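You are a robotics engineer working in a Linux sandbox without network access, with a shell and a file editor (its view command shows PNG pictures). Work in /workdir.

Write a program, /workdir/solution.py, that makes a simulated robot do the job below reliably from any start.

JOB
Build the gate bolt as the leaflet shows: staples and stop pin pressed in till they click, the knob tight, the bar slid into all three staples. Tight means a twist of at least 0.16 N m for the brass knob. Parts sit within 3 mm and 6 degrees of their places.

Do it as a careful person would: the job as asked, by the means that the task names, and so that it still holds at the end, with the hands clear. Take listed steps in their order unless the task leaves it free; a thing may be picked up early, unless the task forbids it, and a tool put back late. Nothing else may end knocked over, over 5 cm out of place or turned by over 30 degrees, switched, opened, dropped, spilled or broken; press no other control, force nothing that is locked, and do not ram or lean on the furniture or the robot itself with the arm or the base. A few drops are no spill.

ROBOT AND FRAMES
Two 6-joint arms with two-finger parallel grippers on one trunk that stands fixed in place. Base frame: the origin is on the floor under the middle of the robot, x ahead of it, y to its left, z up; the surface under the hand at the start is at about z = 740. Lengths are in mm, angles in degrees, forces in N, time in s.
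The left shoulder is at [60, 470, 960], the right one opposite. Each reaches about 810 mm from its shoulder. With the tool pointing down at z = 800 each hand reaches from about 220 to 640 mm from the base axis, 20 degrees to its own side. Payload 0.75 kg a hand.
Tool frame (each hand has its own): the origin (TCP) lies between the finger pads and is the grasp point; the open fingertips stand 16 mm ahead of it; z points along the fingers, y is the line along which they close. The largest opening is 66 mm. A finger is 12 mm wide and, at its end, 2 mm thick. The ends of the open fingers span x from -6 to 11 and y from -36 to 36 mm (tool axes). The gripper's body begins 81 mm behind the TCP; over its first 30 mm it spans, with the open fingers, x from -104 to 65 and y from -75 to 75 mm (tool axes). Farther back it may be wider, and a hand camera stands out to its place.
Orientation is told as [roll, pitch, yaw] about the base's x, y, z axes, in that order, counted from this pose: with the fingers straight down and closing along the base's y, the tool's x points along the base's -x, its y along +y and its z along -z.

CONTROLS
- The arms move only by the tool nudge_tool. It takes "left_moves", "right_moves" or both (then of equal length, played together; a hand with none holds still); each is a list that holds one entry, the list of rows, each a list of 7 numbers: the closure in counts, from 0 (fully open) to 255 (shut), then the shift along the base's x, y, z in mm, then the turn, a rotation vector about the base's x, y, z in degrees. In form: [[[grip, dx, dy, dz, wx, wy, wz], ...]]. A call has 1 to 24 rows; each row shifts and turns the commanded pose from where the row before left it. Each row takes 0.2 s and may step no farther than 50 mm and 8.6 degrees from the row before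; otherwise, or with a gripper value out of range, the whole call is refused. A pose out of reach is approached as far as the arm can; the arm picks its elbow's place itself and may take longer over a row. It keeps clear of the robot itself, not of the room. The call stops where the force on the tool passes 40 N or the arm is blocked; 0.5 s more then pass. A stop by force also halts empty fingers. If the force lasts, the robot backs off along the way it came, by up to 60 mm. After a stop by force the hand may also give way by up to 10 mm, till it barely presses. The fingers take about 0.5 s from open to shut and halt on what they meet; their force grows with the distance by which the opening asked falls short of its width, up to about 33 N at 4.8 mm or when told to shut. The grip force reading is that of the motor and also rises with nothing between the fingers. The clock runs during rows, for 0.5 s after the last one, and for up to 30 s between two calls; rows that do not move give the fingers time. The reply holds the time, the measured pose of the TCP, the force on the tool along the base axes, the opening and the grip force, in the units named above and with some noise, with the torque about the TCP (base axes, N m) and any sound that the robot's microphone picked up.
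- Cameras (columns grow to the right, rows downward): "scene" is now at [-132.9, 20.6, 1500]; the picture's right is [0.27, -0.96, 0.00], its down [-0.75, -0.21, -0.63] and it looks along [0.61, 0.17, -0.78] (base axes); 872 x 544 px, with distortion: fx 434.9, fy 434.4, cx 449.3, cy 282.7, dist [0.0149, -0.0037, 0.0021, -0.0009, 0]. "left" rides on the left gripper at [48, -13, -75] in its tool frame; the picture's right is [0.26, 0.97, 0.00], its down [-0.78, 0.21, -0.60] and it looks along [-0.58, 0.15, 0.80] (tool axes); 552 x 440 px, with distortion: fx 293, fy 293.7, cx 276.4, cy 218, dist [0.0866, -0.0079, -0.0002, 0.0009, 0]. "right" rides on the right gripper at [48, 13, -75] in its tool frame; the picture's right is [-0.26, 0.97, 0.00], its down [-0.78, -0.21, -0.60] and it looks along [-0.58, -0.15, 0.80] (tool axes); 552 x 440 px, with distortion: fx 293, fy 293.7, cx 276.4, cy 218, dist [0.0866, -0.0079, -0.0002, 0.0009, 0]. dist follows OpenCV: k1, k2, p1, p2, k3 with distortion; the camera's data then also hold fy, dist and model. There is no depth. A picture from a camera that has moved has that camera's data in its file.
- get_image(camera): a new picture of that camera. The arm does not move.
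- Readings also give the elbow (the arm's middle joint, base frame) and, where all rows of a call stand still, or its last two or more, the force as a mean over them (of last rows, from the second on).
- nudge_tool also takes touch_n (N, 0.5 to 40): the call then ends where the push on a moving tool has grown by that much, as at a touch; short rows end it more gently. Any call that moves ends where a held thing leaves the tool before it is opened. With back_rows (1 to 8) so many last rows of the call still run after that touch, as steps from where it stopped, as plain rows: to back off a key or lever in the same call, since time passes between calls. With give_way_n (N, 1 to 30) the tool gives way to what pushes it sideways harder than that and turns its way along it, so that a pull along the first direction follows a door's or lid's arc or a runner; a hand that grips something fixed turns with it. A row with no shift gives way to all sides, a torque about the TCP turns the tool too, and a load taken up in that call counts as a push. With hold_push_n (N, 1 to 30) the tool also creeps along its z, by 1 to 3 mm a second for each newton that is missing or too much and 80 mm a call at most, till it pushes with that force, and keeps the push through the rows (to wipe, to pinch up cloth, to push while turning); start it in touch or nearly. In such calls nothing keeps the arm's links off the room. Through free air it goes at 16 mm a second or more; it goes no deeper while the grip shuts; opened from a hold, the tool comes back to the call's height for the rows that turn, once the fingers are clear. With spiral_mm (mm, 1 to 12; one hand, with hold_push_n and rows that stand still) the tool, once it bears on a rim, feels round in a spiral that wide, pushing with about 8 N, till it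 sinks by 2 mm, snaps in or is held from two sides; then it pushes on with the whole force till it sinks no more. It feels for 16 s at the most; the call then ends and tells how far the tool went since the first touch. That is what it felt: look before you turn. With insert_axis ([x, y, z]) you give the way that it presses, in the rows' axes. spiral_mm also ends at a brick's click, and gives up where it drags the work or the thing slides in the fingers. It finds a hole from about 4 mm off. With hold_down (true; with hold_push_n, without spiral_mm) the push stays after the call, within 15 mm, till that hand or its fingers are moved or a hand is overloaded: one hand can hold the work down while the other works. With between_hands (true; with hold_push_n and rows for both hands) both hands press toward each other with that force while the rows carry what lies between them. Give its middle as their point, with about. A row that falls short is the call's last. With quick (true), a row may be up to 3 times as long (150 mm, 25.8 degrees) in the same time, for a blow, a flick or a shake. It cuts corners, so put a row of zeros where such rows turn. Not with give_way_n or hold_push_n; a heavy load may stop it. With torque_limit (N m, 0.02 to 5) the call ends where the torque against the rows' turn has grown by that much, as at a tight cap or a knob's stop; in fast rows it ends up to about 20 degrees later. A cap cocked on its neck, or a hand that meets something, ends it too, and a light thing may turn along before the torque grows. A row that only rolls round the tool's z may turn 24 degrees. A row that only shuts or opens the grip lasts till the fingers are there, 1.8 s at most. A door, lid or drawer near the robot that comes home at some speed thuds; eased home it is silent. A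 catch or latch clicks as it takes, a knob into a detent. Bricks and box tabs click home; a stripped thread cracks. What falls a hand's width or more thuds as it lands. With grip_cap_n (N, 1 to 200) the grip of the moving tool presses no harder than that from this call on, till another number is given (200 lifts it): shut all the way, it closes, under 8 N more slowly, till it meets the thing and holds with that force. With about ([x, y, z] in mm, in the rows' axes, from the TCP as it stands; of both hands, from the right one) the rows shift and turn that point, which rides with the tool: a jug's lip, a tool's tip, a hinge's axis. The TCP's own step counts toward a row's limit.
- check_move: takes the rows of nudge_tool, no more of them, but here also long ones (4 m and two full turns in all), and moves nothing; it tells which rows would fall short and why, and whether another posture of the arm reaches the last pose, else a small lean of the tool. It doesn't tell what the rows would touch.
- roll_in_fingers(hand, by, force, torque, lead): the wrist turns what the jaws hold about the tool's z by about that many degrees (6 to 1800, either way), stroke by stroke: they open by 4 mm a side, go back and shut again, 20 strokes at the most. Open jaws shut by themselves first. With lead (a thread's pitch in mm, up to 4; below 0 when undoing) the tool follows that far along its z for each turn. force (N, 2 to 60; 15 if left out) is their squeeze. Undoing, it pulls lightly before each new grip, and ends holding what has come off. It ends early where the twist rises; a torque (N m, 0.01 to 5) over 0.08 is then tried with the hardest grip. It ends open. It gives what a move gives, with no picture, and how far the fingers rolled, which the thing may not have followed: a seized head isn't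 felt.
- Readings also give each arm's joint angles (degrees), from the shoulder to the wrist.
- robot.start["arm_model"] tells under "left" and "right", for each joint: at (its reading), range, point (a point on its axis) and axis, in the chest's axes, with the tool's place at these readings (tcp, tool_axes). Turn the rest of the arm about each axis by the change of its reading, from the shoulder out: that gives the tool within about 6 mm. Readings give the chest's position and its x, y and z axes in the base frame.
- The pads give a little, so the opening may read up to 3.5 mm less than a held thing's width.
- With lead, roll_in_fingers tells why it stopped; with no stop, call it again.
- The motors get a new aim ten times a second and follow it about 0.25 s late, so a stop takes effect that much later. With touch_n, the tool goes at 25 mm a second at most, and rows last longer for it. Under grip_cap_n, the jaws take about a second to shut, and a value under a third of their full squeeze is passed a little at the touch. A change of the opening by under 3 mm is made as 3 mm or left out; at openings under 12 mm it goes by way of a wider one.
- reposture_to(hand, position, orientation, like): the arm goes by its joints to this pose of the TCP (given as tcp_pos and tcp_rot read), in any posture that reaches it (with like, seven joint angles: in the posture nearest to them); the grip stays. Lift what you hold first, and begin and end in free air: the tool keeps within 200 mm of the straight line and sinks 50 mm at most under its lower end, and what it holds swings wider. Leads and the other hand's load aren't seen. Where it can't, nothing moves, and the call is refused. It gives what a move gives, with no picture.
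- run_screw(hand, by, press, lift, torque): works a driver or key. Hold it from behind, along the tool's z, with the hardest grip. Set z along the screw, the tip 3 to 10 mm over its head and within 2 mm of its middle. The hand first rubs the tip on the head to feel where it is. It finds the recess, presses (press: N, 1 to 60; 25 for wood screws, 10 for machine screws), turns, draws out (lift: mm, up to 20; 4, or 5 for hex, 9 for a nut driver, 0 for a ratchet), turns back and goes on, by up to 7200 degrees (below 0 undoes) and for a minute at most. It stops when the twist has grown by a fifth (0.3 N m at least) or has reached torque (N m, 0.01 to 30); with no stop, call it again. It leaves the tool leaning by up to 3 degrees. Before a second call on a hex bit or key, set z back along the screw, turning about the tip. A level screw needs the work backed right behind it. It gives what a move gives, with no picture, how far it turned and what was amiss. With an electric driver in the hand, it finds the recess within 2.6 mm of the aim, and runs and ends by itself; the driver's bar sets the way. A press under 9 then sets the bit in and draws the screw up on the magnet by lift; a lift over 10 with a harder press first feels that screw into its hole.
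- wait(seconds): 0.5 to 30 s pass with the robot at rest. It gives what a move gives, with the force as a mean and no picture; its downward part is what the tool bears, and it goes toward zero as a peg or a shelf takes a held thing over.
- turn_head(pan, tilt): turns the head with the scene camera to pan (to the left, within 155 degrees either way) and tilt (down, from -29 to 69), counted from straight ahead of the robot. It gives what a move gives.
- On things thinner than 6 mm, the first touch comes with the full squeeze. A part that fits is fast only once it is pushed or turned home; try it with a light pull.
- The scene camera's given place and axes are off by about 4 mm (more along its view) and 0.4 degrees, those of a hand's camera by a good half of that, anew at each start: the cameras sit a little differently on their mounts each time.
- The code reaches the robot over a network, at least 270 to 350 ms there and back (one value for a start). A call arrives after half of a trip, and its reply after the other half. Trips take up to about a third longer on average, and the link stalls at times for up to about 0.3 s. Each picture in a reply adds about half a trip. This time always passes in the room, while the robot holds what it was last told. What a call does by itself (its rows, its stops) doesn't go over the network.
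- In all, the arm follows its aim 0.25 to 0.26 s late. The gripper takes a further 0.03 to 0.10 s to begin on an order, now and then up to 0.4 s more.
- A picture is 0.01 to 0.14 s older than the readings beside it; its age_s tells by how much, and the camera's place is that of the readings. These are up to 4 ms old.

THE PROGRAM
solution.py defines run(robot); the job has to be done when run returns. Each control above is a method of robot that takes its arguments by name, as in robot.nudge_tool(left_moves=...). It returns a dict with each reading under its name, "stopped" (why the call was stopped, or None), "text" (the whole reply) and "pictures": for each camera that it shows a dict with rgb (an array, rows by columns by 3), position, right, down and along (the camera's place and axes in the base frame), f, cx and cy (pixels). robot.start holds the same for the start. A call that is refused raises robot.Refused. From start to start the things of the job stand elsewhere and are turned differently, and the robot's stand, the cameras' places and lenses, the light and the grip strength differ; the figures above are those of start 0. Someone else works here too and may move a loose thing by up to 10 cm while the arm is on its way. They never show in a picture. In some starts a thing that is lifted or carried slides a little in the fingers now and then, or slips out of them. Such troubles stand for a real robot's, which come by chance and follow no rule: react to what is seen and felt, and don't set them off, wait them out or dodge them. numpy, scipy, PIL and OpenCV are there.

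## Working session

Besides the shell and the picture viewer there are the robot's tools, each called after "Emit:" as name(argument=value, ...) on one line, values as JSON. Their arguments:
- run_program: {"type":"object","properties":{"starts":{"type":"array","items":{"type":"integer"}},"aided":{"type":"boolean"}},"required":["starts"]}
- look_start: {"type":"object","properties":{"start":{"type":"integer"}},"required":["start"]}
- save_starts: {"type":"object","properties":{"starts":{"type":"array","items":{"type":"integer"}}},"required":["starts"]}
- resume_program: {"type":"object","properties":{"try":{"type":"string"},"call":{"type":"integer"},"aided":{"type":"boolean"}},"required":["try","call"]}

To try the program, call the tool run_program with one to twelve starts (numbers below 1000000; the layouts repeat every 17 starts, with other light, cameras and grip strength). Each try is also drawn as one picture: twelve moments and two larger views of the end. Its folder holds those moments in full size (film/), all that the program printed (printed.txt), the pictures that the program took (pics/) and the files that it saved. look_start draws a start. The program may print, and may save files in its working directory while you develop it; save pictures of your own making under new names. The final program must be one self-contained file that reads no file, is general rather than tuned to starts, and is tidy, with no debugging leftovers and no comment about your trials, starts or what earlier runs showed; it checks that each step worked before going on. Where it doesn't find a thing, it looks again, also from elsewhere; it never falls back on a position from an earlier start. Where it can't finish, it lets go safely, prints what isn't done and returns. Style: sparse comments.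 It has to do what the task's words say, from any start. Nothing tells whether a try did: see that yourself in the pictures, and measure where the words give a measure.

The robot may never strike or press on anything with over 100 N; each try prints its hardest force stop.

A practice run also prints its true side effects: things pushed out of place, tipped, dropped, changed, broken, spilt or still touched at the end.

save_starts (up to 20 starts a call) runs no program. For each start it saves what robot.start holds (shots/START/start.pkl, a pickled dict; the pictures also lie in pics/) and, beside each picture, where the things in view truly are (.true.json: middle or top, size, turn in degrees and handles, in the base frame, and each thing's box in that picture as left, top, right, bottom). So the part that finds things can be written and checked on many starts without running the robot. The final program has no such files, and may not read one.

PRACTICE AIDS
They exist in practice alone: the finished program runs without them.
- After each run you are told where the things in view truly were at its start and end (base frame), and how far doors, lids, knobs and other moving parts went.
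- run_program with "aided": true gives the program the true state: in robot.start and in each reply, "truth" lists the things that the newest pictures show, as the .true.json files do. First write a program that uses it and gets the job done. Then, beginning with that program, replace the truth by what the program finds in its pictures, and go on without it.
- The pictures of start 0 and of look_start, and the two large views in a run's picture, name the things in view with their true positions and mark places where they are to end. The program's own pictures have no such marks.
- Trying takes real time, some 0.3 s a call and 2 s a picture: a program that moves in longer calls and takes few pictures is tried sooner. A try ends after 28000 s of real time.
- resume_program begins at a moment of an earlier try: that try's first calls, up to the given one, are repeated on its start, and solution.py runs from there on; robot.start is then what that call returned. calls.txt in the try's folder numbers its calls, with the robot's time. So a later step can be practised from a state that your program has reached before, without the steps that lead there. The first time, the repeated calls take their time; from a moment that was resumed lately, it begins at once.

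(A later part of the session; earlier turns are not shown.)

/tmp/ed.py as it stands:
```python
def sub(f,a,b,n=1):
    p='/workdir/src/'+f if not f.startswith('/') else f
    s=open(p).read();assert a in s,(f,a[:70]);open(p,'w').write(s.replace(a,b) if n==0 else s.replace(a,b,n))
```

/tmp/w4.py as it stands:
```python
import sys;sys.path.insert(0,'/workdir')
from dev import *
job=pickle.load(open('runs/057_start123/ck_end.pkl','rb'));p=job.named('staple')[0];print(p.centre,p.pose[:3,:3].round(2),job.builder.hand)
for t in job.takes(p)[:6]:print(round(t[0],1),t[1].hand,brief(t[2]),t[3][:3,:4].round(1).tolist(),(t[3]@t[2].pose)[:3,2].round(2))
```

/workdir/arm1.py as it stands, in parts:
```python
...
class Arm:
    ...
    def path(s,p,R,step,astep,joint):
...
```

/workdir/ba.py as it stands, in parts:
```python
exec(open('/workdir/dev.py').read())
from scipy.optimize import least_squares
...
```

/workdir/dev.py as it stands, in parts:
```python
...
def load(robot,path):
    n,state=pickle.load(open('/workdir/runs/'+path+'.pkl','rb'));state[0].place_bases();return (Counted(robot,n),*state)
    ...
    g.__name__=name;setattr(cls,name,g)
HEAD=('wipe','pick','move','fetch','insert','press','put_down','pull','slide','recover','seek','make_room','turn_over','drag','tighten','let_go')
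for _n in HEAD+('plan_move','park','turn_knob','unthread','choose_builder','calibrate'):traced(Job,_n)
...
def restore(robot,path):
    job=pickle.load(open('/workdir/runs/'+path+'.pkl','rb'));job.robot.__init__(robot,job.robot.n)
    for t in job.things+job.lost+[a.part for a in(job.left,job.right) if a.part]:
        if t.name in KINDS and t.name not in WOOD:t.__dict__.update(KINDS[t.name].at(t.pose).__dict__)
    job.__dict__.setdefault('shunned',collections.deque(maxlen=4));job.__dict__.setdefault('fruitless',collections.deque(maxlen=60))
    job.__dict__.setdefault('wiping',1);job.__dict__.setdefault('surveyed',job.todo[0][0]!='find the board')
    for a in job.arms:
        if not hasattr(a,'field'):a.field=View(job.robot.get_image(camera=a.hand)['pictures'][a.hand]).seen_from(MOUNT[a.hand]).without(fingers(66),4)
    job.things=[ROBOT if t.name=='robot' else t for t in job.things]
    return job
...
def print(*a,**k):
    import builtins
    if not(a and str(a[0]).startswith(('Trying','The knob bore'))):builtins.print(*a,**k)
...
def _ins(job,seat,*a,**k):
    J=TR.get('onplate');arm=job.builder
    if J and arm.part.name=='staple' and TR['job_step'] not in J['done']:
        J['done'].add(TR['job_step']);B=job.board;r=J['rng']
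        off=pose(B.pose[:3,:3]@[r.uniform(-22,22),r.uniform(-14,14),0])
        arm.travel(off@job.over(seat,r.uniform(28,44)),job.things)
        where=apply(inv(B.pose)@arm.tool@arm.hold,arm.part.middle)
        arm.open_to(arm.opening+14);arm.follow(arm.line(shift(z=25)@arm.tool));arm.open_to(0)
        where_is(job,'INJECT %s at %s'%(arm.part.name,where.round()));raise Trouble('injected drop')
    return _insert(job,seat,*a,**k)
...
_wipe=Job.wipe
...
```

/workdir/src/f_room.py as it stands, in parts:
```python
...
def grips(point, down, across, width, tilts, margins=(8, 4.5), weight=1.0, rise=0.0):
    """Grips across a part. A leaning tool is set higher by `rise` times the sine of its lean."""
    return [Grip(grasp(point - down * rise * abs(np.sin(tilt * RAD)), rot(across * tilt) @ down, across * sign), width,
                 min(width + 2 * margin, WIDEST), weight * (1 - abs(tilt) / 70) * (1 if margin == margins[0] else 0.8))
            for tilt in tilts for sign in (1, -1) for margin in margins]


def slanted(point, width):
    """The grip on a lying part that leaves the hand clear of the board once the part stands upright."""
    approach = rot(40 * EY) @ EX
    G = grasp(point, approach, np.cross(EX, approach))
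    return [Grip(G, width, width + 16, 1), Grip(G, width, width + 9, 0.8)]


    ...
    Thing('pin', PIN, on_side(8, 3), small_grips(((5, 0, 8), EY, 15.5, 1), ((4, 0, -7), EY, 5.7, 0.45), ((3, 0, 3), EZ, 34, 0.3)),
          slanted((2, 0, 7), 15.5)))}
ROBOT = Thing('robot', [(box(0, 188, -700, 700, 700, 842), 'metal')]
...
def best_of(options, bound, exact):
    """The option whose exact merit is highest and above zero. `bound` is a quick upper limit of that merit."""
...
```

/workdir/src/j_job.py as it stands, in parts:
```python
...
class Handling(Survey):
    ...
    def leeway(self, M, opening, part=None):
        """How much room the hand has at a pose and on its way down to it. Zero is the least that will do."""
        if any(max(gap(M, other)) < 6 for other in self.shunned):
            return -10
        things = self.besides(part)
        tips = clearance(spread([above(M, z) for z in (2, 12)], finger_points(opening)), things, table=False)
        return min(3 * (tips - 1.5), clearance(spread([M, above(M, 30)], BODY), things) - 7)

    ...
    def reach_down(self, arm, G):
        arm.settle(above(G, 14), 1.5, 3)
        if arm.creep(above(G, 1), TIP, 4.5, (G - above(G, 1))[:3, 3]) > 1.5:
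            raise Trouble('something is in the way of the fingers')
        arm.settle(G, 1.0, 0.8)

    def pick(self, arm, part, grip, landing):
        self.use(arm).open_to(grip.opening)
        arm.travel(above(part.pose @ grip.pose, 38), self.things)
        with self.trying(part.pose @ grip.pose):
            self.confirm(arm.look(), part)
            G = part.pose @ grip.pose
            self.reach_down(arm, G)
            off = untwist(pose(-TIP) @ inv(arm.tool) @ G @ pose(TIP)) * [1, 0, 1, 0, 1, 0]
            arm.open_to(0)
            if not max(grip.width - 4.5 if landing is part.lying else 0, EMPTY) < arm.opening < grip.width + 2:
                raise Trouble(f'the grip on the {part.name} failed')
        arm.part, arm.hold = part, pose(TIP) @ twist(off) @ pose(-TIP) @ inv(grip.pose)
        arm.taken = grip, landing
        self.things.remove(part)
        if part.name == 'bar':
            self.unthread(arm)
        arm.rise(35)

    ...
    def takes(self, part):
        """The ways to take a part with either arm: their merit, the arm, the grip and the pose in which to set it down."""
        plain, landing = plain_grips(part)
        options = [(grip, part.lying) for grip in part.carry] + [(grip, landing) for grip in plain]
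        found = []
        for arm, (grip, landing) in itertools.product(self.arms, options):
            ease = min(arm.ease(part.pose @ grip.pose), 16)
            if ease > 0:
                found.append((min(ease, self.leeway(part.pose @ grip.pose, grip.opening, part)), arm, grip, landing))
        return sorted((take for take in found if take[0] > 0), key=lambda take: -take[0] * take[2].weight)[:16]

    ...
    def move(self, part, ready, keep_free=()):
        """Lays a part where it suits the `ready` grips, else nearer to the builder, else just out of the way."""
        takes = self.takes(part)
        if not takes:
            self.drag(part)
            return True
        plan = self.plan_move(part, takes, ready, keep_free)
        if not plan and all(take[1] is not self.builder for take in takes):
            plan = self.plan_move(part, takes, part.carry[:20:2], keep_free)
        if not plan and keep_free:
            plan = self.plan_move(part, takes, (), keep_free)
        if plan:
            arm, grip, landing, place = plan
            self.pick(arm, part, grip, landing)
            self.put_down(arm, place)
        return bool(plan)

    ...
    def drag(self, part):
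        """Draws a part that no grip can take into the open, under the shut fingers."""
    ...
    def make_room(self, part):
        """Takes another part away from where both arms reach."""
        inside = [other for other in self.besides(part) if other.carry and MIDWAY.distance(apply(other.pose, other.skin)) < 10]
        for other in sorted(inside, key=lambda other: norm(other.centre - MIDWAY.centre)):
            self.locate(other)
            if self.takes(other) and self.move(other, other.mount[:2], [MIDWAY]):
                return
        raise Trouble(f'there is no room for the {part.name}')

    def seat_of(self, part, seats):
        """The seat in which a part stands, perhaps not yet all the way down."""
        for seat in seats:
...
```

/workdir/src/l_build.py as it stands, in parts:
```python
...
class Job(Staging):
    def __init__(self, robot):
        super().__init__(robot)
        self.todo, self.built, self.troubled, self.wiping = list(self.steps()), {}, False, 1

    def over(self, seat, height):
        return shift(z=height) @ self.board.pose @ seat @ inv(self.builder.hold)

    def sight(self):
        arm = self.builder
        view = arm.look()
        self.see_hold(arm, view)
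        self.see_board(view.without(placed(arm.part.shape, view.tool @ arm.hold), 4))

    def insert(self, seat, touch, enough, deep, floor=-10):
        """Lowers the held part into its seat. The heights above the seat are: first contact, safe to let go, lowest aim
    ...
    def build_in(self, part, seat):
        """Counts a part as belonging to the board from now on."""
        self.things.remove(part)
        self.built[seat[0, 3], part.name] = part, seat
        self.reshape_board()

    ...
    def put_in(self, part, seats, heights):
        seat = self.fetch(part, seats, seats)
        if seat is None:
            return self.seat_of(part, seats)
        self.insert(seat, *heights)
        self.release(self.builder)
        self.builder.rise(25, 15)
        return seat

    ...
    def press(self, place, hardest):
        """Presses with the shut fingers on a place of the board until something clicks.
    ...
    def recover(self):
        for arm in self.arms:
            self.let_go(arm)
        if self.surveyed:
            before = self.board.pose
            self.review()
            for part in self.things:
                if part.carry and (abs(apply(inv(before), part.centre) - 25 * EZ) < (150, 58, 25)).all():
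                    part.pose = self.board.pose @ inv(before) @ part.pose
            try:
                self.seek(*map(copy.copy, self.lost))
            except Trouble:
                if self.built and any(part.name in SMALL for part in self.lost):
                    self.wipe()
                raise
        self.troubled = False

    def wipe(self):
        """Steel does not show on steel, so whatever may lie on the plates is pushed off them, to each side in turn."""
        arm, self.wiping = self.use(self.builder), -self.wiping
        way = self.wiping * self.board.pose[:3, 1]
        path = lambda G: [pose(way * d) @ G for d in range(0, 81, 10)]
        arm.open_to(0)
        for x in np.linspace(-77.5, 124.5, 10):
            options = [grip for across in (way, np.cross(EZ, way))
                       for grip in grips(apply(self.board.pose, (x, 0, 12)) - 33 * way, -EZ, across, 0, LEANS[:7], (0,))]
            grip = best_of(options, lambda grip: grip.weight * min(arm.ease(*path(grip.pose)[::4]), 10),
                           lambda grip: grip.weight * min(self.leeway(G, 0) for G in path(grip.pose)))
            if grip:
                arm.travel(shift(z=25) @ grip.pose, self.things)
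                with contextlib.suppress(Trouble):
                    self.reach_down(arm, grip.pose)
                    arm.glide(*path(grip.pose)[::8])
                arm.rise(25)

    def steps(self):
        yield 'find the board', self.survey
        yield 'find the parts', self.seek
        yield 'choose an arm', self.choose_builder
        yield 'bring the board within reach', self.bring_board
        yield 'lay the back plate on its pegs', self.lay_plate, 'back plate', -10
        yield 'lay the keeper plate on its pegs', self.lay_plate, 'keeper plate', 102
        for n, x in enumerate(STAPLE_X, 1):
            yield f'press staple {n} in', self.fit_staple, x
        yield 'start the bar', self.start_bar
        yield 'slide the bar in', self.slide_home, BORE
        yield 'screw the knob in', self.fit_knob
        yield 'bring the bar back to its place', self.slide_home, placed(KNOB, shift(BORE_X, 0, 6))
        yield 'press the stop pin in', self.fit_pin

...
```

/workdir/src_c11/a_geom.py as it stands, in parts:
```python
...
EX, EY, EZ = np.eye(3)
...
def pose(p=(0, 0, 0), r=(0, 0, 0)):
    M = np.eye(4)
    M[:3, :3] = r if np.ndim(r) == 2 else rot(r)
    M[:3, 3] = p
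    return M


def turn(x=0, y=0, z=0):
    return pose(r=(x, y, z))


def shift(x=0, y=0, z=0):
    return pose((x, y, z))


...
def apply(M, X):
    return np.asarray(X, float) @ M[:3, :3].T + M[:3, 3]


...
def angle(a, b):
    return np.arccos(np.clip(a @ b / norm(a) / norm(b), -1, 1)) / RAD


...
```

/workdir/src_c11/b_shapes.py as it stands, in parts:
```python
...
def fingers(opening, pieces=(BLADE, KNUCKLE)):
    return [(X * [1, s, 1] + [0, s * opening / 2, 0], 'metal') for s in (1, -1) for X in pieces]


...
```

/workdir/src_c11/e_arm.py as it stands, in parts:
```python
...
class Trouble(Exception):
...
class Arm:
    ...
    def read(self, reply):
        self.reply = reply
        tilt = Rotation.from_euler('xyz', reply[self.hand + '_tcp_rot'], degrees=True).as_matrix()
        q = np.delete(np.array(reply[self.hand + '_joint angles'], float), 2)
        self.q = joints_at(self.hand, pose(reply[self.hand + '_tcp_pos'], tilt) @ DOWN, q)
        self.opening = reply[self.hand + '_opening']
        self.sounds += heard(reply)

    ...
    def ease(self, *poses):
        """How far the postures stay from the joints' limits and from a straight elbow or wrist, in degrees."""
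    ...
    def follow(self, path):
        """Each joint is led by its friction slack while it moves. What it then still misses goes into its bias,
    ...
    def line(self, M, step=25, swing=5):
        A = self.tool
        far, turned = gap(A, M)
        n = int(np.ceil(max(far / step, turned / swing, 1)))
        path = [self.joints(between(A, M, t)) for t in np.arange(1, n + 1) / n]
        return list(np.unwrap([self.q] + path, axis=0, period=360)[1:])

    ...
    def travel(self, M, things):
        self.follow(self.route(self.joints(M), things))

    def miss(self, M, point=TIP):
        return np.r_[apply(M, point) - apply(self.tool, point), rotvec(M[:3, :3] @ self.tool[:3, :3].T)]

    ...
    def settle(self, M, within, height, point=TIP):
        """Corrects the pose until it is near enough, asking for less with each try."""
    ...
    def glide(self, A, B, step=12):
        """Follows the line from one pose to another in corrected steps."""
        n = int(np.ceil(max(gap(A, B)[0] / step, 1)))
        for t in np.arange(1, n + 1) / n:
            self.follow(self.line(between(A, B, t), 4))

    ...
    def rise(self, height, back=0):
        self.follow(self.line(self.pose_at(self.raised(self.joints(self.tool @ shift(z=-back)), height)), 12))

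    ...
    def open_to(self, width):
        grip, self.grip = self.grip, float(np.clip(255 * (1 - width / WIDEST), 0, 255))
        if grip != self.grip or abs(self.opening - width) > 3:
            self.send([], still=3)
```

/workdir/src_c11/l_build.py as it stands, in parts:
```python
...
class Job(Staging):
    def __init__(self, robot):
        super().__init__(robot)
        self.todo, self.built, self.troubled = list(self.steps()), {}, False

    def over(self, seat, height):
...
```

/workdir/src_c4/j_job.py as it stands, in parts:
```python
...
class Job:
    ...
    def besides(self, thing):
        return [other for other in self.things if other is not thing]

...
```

```bash
cd /tmp && cat > /tmp/e13.py <<'E'
from ed import sub
sub('j_job.py',"""        options = [(grip, part.lying) for grip in part.carry] + [(grip, landing) for grip in plain]
""","""        options = [(grip, part.lying) for grip in part.carry]
        options += [(grip, landing) for grip in plain if angle((landing @ grip.pose)[:3, 2], -EZ) < 55]
""",1)
sub('j_job.py','''        """Takes another part away from where both arms reach."""''','''        """Takes another part away from where both arms reach. If there is none, the part itself is shifted."""''',1)
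sub('j_job.py',"""                return
        raise Trouble(f'there is no room for the {part.name}')

    def seat_of""","""                return
        self.drag(part)

    def seat_of""",1)
sub('f_room.py',"slanted((2, 0, 7), 15.5)))}","slanted((2, 0, 7), 15.5), [shift(z=13.8)]))}",1)
sub('l_build.py',"""            except Trouble:
                if self.built and any(part.name in SMALL for part in self.lost):
                    self.wipe()
                raise
        self.troubled = False
""","""            except Trouble:
                if self.built and any(part.name in SMALL for part in self.lost) and not self.feel_seat():
                    self.wipe()
                raise
        self.troubled = False

    def feel_seat(self):
        \"\"\"A small part that was lost over its seat may have dropped into it. Then it clicks home under the fingers.\"\"\"
        part, seat = self.destined
        clicked = part in self.lost and self.press(apply(seat, (0, 0, part.hi[:, 2].max())), 25)[1]
        if clicked:
            self.lost.remove(part)
            self.build_in(part, seat)
        return clicked
""",1)
sub('l_build.py',"""        self.things.remove(part)
        self.built[seat[0, 3], part.name]""","""        self.things = self.besides(part)
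        self.built[seat[0, 3], part.name]""",1)
sub('l_build.py',"""            return self.seat_of(part, seats)
        self.insert(seat, *heights)""","""            return self.seat_of(part, seats)
        self.destined = part, seat
        self.insert(seat, *heights)""",1)
sub('l_build.py',"self.todo, self.built, self.troubled, self.wiping = list(self.steps()), {}, False, 1",
"self.todo, self.built, self.troubled = list(self.steps()), {}, False\n        self.destined, self.wiping = (None, None), 1",1)
sub('l_build.py',"for d in range(0, 81, 10)]","for d in range(0, 81, 8)]",1)
sub('l_build.py',"*path(grip.pose)[::4]","*path(grip.pose)[::5]",1)
sub('l_build.py',"""                    arm.glide(*path(grip.pose)[::8])
""","""                    for G in path(grip.pose)[1:]:
                        arm.follow(arm.line(G, 4))
                        if arm.miss(G)[:3] @ way > 4:
                            break
""",1)
sub('l_build.py','''        """Steel does not show on steel, so whatever may lie on the plates is pushed off them, to each side in turn."""''',
'''        """Steel does not show on steel, so whatever may lie on the plates is pushed off them, to each side in turn.
        A stroke that meets resistance ends upwards, which tips a part over the peg that holds it."""''',1)
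E
python3 /tmp/e13.py && cd /workdir && python3 /tmp/lint.py && python3 /tmp/w4.py | cut -c1-60 | tail -4; sed -i "s/job.__dict__.setdefault('wiping',1);/job.__dict__.setdefault('wiping',1);job.__dict__.setdefault('destined',(None,None));/; s/HEAD=('wipe',/HEAD=('wipe','feel_seat',/" dev.py; grep -n 'def angle' -A3 src/a_geom.py
python3 - <<'E'
s=open('/workdir/dev.py').read()
s=s.replace("off=pose(B.pose[:3,:3]@[r.uniform(-22,22),r.uniform(-14,14),0])\n        arm.travel(off@job.over(seat,r.uniform(28,44)),job.things)",
"near=r.random()<.25;off=pose(B.pose[:3,:3]@[r.uniform(-22,22),r.uniform(-14,14),0]*(not near))\n        arm.travel(off@job.over(seat,r.uniform(28,40)),job.things)\n        if near:arm.settle(job.over(seat,26),1,2);job.sight();arm.settle(job.over(seat,19),1,2)")
open('/workdir/dev.py','w').write(s)
E
printf "import sys;sys.path.insert(0,'/workdir')\nfrom dev import *\ndef run(robot):onplate(robot);go(robot,None,'press staple 3 in')\n" > solution.py
```

```text
unused globals ['run']
unused methods []
unused attrs set()
2180 lines {120: 51, 130: 0, 140: 0, 150: 0}
[502.7    0.83 756.24] [[ 0.16  0.03 -0.99]
 [-0.99 -0.   -0.16]
 [-0.01  1.    0.03]] left
89:def angle(a, b):
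90-    return np.arccos(np.clip(a @ b / norm(a) / norm(b), -1, 1)) / RAD
91-
92-
```

Emit:
run_program(starts=[122,123,126,128,137,131,132,133], aided=true)

```text
start 122: the program ran to its end; ended at 4189 s after 1939 calls; force stops 0; side effects: none; picture: runs/058_start122/film.png
truly, at the start (base frame, mm): oak show board middle [587.0, 124.0, 758.0], turned -87.0 degrees; back plate middle [360.0, 586.0, 755.0], turned 135.0 degrees; keeper plate middle [626.0, 371.0, 742.0], turned -104.0 degrees; slide bar middle [358.0, 379.0, 760.0], turned -25.0 degrees; guide staple middle [445.0, 164.0, 747.0], turned -145.0 degrees; guide staple middle [305.0, -180.0, 747.0], turned -6.0 degrees; guide staple middle [409.0, 81.0, 747.0], turned -5.0 degrees; brass knob middle [304.0, 4.0, 753.0], turned -123.0 degrees; stop pin middle [403.0, -235.0, 748.0], turned -90.0 degrees; staple rack middle [370.0, -80.0, 752.0], turned -90.0 degrees; plate rest middle [373.0, 467.0, 747.0], turned -87.0 degrees
truly, at the end (base frame, mm): oak show board middle [539.0, 246.0, 758.0], turned -86.0 degrees; back plate middle [538.0, 256.0, 770.0], turned -86.0 degrees; keeper plate middle [547.0, 144.0, 770.0], turned -86.0 degrees; slide bar middle [358.0, 379.0, 760.0], turned -25.0 degrees; guide staple middle [542.0, 211.0, 774.0], turned -85.0 degrees; guide staple middle [547.0, 144.0, 774.0], turned -86.0 degrees; guide staple middle [535.0, 301.0, 774.0], turned 95.0 degrees; brass knob middle [304.0, 4.0, 753.0], turned -123.0 degrees; stop pin middle [403.0, -235.0, 748.0], turned -90.0 degrees; plate rest middle [373.0, 467.0, 747.0], turned -87.0 degrees
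BUILT

start 123: the program ran to its end; ended at 1770 s after 755 calls; force stops 1, the hardest at 40 N; side effects: none; picture: runs/058_start123/film.png
truly, at the start (base frame, mm): oak show board middle [515.0, 62.0, 758.0], turned -95.0 degrees; back plate middle [339.0, 459.0, 756.0], turned -156.0 degrees; keeper plate middle [289.0, 118.0, 742.0], turned 73.0 degrees; slide bar middle [501.0, 345.0, 746.0], turned -80.0 degrees; guide staple middle [536.0, -141.0, 747.0], turned 136.0 degrees; guide staple middle [362.0, 112.0, 747.0], turned -90.0 degrees; guide staple middle [447.0, -230.0, 747.0], turned 41.0 degrees; brass knob middle [269.0, -255.0, 753.0], turned -89.0 degrees; stop pin middle [271.0, 17.0, 748.0], turned 2.0 degrees; staple rack middle [320.0, -180.0, 752.0], turned -90.0 degrees; plate rest middle [345.0, 370.0, 747.0], turned -90.0 degrees
truly, at the end (base frame, mm): oak show board middle [482.0, 153.0, 758.0], turned -94.0 degrees; back plate middle [483.0, 163.0, 770.0], turned 86.0 degrees; keeper plate middle [475.0, 51.0, 770.0], turned 86.0 degrees; slide bar middle [545.0, 365.0, 746.0], turned -1.0 degrees; guide staple middle [479.0, 118.0, 774.0], turned 86.0 degrees; guide staple middle [486.0, 208.0, 774.0], turned -95.0 degrees; guide staple middle [475.0, 52.0, 774.0], turned -94.0 degrees; brass knob middle [269.0, -255.0, 753.0], turned -89.0 degrees; stop pin middle [271.0, 17.0, 748.0], turned 2.0 degrees; plate rest middle [345.0, 370.0, 747.0], turned -90.0 degrees; staple rack middle [320.0, -180.0, 752.0], turned -90.0 degrees
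BUILT

start 126: the program ran to its end; ended at 7113 s after 3170 calls; force stops 0; side effects: none; picture: runs/058_start126/film.png
truly, at the start (base frame, mm): oak show board middle [542.0, -3.0, 758.0], turned -87.0 degrees; back plate middle [515.0, 388.0, 751.0], turned 169.0 degrees; keeper plate middle [430.0, 550.0, 742.0], turned 31.0 degrees; slide bar middle [353.0, 125.0, 746.0], turned 97.0 degrees; guide staple middle [470.0, -386.0, 747.0], turned 83.0 degrees; guide staple middle [302.0, -293.0, 747.0], turned 7.0 degrees; guide staple middle [552.0, -262.0, 747.0], turned 4.0 degrees; brass knob middle [330.0, -43.0, 753.0], turned -73.0 degrees; stop pin middle [325.0, -161.0, 748.0], turned -38.0 degrees; staple rack middle [370.0, -180.0, 752.0], turned -90.0 degrees; plate rest middle [402.0, 354.0, 747.0], turned -99.0 degrees
truly, at the end (base frame, mm): oak show board middle [512.0, 164.0, 758.0], turned -116.0 degrees; back plate middle [517.0, 173.0, 770.0], turned -116.0 degrees; keeper plate middle [467.0, 72.0, 770.0], turned 64.0 degrees; slide bar middle [353.0, 125.0, 746.0], turned 97.0 degrees; guide staple middle [476.0, 91.0, 780.0], turned 90.0 degrees; guide staple middle [536.0, 213.0, 774.0], turned 64.0 degrees; guide staple middle [497.0, 132.0, 774.0], turned 64.0 degrees; brass knob middle [330.0, -43.0, 753.0], turned -73.0 degrees; stop pin middle [325.0, -161.0, 748.0], turned -38.0 degrees; plate rest middle [402.0, 354.0, 747.0], turned -99.0 degrees; staple rack middle [370.0, -180.0, 752.0], turned -90.0 degrees
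GAVE UP press staple 3 in it went wrong too often

start 128: the program ran to its end; ended at 2853 s after 1307 calls; force stops 1, the hardest at 40 N; side effects: none; picture: runs/058_start128/film.png
truly, at the start (base frame, mm): oak show board middle [546.0, 180.0, 758.0], turned -101.0 degrees; back plate middle [515.0, 557.0, 756.0], turned 31.0 degrees; keeper plate middle [403.0, 259.0, 742.0], turned 103.0 degrees; slide bar middle [467.0, 371.0, 749.0], turned -4.0 degrees; guide staple middle [317.0, -200.0, 747.0], turned 2.0 degrees; guide staple middle [315.0, 146.0, 747.0], turned 152.0 degrees; guide staple middle [410.0, 146.0, 747.0], turned -149.0 degrees; brass knob middle [384.0, -266.0, 753.0], turned 119.0 degrees; stop pin middle [462.0, -213.0, 748.0], turned -77.0 degrees; staple rack middle [370.0, -80.0, 752.0], turned -90.0 degrees; plate rest middle [460.0, 500.0, 747.0], turned -93.0 degrees
truly, at the end (base frame, mm): oak show board middle [520.0, 211.0, 758.0], turned -95.0 degrees; back plate middle [521.0, 221.0, 770.0], turned -95.0 degrees; keeper plate middle [512.0, 110.0, 770.0], turned 85.0 degrees; slide bar middle [321.0, 331.0, 746.0], turned -89.0 degrees; guide staple middle [512.0, 110.0, 774.0], turned 85.0 degrees; guide staple middle [525.0, 266.0, 774.0], turned -95.0 degrees; guide staple middle [517.0, 176.0, 774.0], turned 85.0 degrees; brass knob middle [384.0, -266.0, 753.0], turned 119.0 degrees; stop pin middle [462.0, -213.0, 748.0], turned -77.0 degrees; plate rest middle [460.0, 500.0, 747.0], turned -93.0 degrees
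BUILT

start 137: the program ran to its end; ended at 2269 s after 1071 calls; force stops 0; side effects: none; picture: runs/058_start137/film.png
truly, at the start (base frame, mm): oak show board middle [617.0, 75.0, 758.0], turned 93.0 degrees; back plate middle [386.0, 53.0, 742.0], turned -88.0 degrees; keeper plate middle [338.0, 427.0, 752.0], turned 43.0 degrees; slide bar middle [601.0, 393.0, 746.0], turned 49.0 degrees; guide staple middle [393.0, -456.0, 747.0], turned -49.0 degrees; guide staple middle [475.0, -156.0, 747.0], turned 56.0 degrees; guide staple middle [481.0, -55.0, 747.0], turned 140.0 degrees; brass knob middle [312.0, -34.0, 753.0], turned -157.0 degrees; stop pin middle [321.0, -304.0, 748.0], turned 81.0 degrees; plate rest middle [398.0, 363.0, 747.0], turned -110.0 degrees; staple rack middle [370.0, -230.0, 752.0], turned -90.0 degrees
truly, at the end (base frame, mm): oak show board middle [531.0, 260.0, 758.0], turned 57.0 degrees; back plate middle [526.0, 251.0, 770.0], turned -123.0 degrees; keeper plate middle [587.0, 345.0, 770.0], turned -123.0 degrees; slide bar middle [581.0, 460.0, 746.0], turned -30.0 degrees; guide staple middle [587.0, 345.0, 774.0], turned -123.0 degrees; guide staple middle [550.0, 289.0, 774.0], turned -123.0 degrees; guide staple middle [501.0, 214.0, 774.0], turned -123.0 degrees; brass knob middle [312.0, -34.0, 753.0], turned -157.0 degrees; stop pin middle [321.0, -304.0, 748.0], turned 81.0 degrees; plate rest middle [398.0, 363.0, 747.0], turned -110.0 degrees; staple rack middle [370.0, -230.0, 752.0], turned -90.0 degrees
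BUILT

start 131: the program ran to its end; ended at 2913 s after 1266 calls; force stops 0; side effects: none; picture: runs/058_start131/film.png
truly, at the start (base frame, mm): oak show board middle [559.0, 133.0, 758.0], turned 79.0 degrees; back plate middle [410.0, 581.0, 756.0], turned -171.0 degrees; keeper plate middle [356.0, 268.0, 742.0], turned -4.0 degrees; slide bar middle [530.0, 403.0, 746.0], turned -101.0 degrees; guide staple middle [348.0, 109.0, 747.0], turned -176.0 degrees; guide staple middle [386.0, -277.0, 747.0], turned -37.0 degrees; guide staple middle [325.0, -108.0, 747.0], turned -84.0 degrees; brass knob middle [302.0, -51.0, 753.0], turned 60.0 degrees; stop pin middle [450.0, -75.0, 748.0], turned 16.0 degrees; staple rack middle [370.0, -80.0, 752.0], turned -90.0 degrees; plate rest middle [358.0, 495.0, 747.0], turned -91.0 degrees; leaflet middle [793.0, 190.0, 873.0], turned -94.0 degrees
truly, at the end (base frame, mm): oak show board middle [514.0, 220.0, 758.0], turned 48.0 degrees; back plate middle [507.0, 213.0, 770.0], turned 48.0 degrees; keeper plate middle [582.0, 295.0, 770.0], turned -132.0 degrees; slide bar middle [478.0, 398.0, 746.0], turned 36.0 degrees; guide staple middle [477.0, 179.0, 774.0], turned -133.0 degrees; guide staple middle [582.0, 296.0, 774.0], turned -132.0 degrees; guide staple middle [537.0, 246.0, 774.0], turned -132.0 degrees; brass knob middle [302.0, -51.0, 753.0], turned 60.0 degrees; stop pin middle [450.0, -75.0, 748.0], turned 16.0 degrees; plate rest middle [358.0, 495.0, 747.0], turned -91.0 degrees
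BUILT

start 132: the program ran to its end; ended at 2362 s after 1068 calls; force stops 0; side effects: none; picture: runs/058_start132/film.png
truly, at the start (base frame, mm): oak show board middle [617.0, 202.0, 758.0], turned -89.0 degrees; back plate middle [420.0, 537.0, 756.0], turned -147.0 degrees; keeper plate middle [336.0, 312.0, 742.0], turned -140.0 degrees; slide bar middle [445.0, 275.0, 746.0], turned 62.0 degrees; guide staple middle [374.0, -242.0, 747.0], turned 94.0 degrees; guide staple middle [298.0, 204.0, 747.0], turned 110.0 degrees; guide staple middle [345.0, 131.0, 747.0], turned 34.0 degrees; brass knob middle [434.0, -168.0, 753.0], turned -138.0 degrees; stop pin middle [535.0, -27.0, 748.0], turned 93.0 degrees; staple rack middle [399.0, -62.0, 752.0], turned -96.0 degrees; plate rest middle [431.0, 539.0, 747.0], turned -71.0 degrees; leaflet middle [809.0, 179.0, 873.0], turned -87.0 degrees
truly, at the end (base frame, mm): oak show board middle [511.0, 254.0, 758.0], turned -87.0 degrees; back plate middle [510.0, 264.0, 770.0], turned 92.0 degrees; keeper plate middle [516.0, 153.0, 770.0], turned 93.0 degrees; slide bar middle [406.0, 197.0, 746.0], turned 91.0 degrees; guide staple middle [515.0, 153.0, 774.0], turned 93.0 degrees; guide staple middle [508.0, 309.0, 774.0], turned 93.0 degrees; guide staple middle [512.0, 220.0, 774.0], turned 93.0 degrees; brass knob middle [434.0, -168.0, 753.0], turned -138.0 degrees; stop pin middle [535.0, -27.0, 748.0], turned 93.0 degrees; plate rest middle [432.0, 539.0, 747.0], turned -71.0 degrees
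BUILT

start 133: the program ran to its end; ended at 2794 s after 1211 calls; force stops 0; side effects: none; picture: runs/058_start133/film.png
truly, at the start (base frame, mm): oak show board middle [511.0, -42.0, 758.0], turned -95.0 degrees; back plate middle [339.0, -6.0, 742.0], turned -122.0 degrees; keeper plate middle [581.0, 233.0, 742.0], turned 152.0 degrees; slide bar middle [351.0, 284.0, 760.0], turned -91.0 degrees; guide staple middle [564.0, -299.0, 747.0], turned 172.0 degrees; guide staple middle [293.0, -302.0, 747.0], turned 124.0 degrees; guide staple middle [296.0, -144.0, 747.0], turned 161.0 degrees; brass knob middle [438.0, -255.0, 753.0], turned 69.0 degrees; stop pin middle [390.0, -118.0, 748.0], turned 118.0 degrees; plate rest middle [362.0, 242.0, 747.0], turned -85.0 degrees; staple rack middle [370.0, -280.0, 752.0], turned -90.0 degrees
truly, at the end (base frame, mm): oak show board middle [511.0, 378.0, 758.0], turned -95.0 degrees; back plate middle [512.0, 387.0, 770.0], turned 85.0 degrees; keeper plate middle [503.0, 276.0, 770.0], turned -95.0 degrees; slide bar middle [351.0, 284.0, 760.0], turned -91.0 degrees; guide staple middle [503.0, 276.0, 774.0], turned -95.0 degrees; guide staple middle [508.0, 343.0, 774.0], turned -95.0 degrees; guide staple middle [516.0, 433.0, 774.0], turned -95.0 degrees; brass knob middle [438.0, -255.0, 753.0], turned 69.0 degrees; stop pin middle [390.0, -118.0, 748.0], turned 118.0 degrees; staple rack middle [370.0, -280.0, 752.0], turned -90.0 degrees; plate rest middle [362.0, 242.0, 747.0], turned -85.0 degrees
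BUILT
```

```bash
cd /workdir; ./I 058_start122 058_start126 | grep -v 'nowhere'; for s in 123 128 131 132 133 137; do echo $s wipes $(grep -c WIPED runs/058_start$s/log.txt) felt $(grep -c 'feel_seat => True' runs/058_start$s/log.txt); done; for s in 123 128; do W=150 ./L 058_start$s 'send|fit\[' | grep -B4 -A2 '\*\*\*.*force' | cut -c1-170; done
```

```text
== 058_start122
INJECT staple at [-81. -20.  23.] 241  [('board', [-2, 5, -10], 0), ([74, -95, -21], 90), ([-45, -34, 20], 165)]
WIPED 589  [('board', [-2, 5, -10], 0), ([74, -94, -22], 90), ([-52, -89, -13], 90)]
INJECT staple at [21. -6. 22.] 739  [('board', [-1, 4, -10], 0), ([38, 7, 12], 90), ]
WIPED 1021  [('board', [-2, 4, -11], 0), ([37, 6, 11], 90), ]
WIPED 1334  [('board', [-2, 5, -10], 0), ([31, 0, 11], 90), ]
WIPED 1669  [('board', [-2, 5, -10], 0), ([18, 77, -12], 90), ]
INJECT staple at [119. -19.  36.] 1814  [('board', [-2, 4, -10], 0), ([65, -81, -22], 90), ]
TROUBLE 1842 press_staple_3_in something is in the way of the fingers
== 058_start126
TROUBLE 190 press_staple_1_in the staple has moved
INJECT staple at [-55.   0.  27.] 259  [([-55, -0, 8], 0)]
INJECT staple at [35. -1. 25.] 503  [([-55, -1, 7], 0), ([36, -0, 8], 0)]
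INJECT staple at [68. -1. 23.] 738  [([85, 1, 12], 90), ]
WIPED 1002  [([82, -2, 12], 87), ]
WIPED 1252  [([82, -0, 12], 87), ]
WIPED 1518  [([82, -2, 12], 88), ]
WIPED 1769  [([81, -0, 12], 88), ]
WIPED 2041  [([81, -2, 12], 90), ]
WIPED 2290  [([83, -0, 12], 90), ]
WIPED 2582  [([82, -3, 12], 90), ([-54, -1, 5], 0), ]
WIPED 2870  [('board', [1, 5, -10], 0), ([83, 8, 12], 88), ]
WIPED 3167  [([82, -1, 12], 90), ]
123 wipes 0 felt 1
128 wipes 2 felt 1
131 wipes 1 felt 1
132 wipes 1 felt 1
133 wipes 1 felt 0
137 wipes 1 felt 1
  574-576 travel @[477.1 127.5 847.7] q[ 42. 44. 63. -4. 70. 128.] t1367.8 
   see_board s=0.81 [-0.1 -0.4 -0.4 -0. 0. -0.1]
  577-580 settle @[476.7 127.6 819.3] 1.00 2 [ 3.5 0. 16.2] miss [ 0.8 -0.4 0.6 -0. -0.4 0.1] F[7.4, -6.0, -2.1] 
  580-586 creep @[476.7 127.6 808.8] [ 3.5 0. 16.2] => -0.35 miss [-0.2 1.5 -0.6 0.6 -0. -0.2] F[-8.4, 6.1, 0.3] 
      *** 591 [] stopped in row 4 (left hand): the force on the tool passed its limit at 40 N (the readings are from after the stop); the commanded po
574-593 press => (0.24,False) 

  850-851 travel @[517.2 179.9 847.3] q[31. 44. 63. 5. 72. 92.] t1905.0 
   see_board s=0.80 [ 0. -0.3 0.1 -0. 0. -0. ]
  852-855 settle @[516.9 179.8 819.4] 1.00 2 [ 3.5 -0. 16.2] miss [-0. -0.6 0.1 -0.2 0. 0. ] F[-2.9, 1.6, -0.1] 
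  855-861 creep @[516.9 179.8 808.9] [ 3.5 -0. 16.2] => -1.24 miss [-0.5 0.7 1.3 0.2 0. -0.1] F[3.1, -1.8, 0.5] 
      *** 866 [] stopped in row 4 (left hand): the force on the tool passed its limit at 40 N (the readings are from after the stop); the commanded po
850-868 press => (0.62,False) 
```

```bash
cd /workdir && python3 - <<'E'
p='src/l_build.py';s=open(p).read()
a=s.index("    def wipe(self):");b=s.index("    def steps(self):")
s=s[:a]+'''    def wipe(self):
        """Steel does not show on steel, so whatever may lie on the plates is pushed off them, each time in another direction."""
        side, self.wipes = (0, 1, -1)[self.wipes % 3], self.wipes + 1
        if side:
            strokes = [((x, -33 * side, 12), (x, 47 * side, 12)) for x in np.linspace(-77.5, 124.5, 10)]
        else:
            first = max([x + 22 for x, name in self.built if name == 'staple'], default=-95)
            strokes = [((first, y, 12), (140, y, 12)) for y in (9, -9)]
        for stroke in strokes:
            self.brush(*apply(self.board.pose, np.array(stroke)))

    def brush(self, start, end):
        """Draws the shut fingers from one point to another, if there is room, until they meet resistance."""
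        arm, length = self.use(self.builder), norm(end - start)
        way = (end - start) / length
        path = lambda grip: [pose(way * d) @ grip.pose for d in np.arange(0, length + 1, 8)]
        grip = best_of([grip for across in (way, np.cross(EZ, way)) for grip in grips(start, -EZ, across, 0, LEANS[:7], (0,))],
                       lambda grip: grip.weight * min(arm.ease(*path(grip)[::2]), 10),
                       lambda grip: grip.weight * min(self.leeway(G, 0) for G in path(grip)))
        if grip:
            arm.open_to(0)
            arm.travel(shift(z=25) @ grip.pose, self.things)
            with contextlib.suppress(Trouble):
                self.reach_down(arm, grip.pose)
                for G in path(grip)[1:]:
                    arm.follow(arm.line(G, 4))
                    if arm.miss(G)[:3] @ way > 4:
                        break
            arm.rise(25)

'''+s[b:]
s=s.replace("self.destined, self.wiping = (None, None), 1","self.destined, self.wipes = (None, None), 0")
open(p,'w').write(s)
s=open('dev.py').read().replace("setdefault('wiping',1)","setdefault('wipes',0)");open('dev.py','w').write(s)
E
python3 /tmp/lint.py; cat > /tmp/w5.py <<'E'
import sys;sys.path.insert(0,'/workdir')
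from dev import *
for s in('058_start126/ck_end','058_start122/ck_press_staple_2_in','058_start137/ck_press_staple_1_in','058_start131/ck_press_staple_1_in'):
    job=pickle.load(open(f'runs/{s}.pkl','rb'));job.wipes=0;job.shunned.clear();o=[]
    job.use=lambda a:a;job.reach_down=lambda *a:(_ for _ in ()).throw(Trouble());job.builder.open_to=job.builder.rise=lambda *a:0;job.builder.travel=lambda *a:o.append(1)
    r=[]
    for k in range(3):o.clear();_wipe(job) if 0 else sys.modules['dev']._wipe(job);r.append(len(o))
    print(s,r)
E
python3 /tmp/w5.py
printf "import sys;sys.path.insert(0,'/workdir')\nfrom dev import *\ndef run(robot):go(robot)\n" > solution.py; python3 smoke.py
```

```text
unused globals ['run']
unused methods []
unused attrs set()
2188 lines {120: 52, 130: 0, 140: 0, 150: 0}
058_start126/ck_end [2, 8, 8]
058_start122/ck_press_staple_2_in [2, 9, 9]
058_start137/ck_press_staple_1_in [2, 10, 10]
058_start131/ck_press_staple_1_in [2, 10, 10]
smoke ok 7
```

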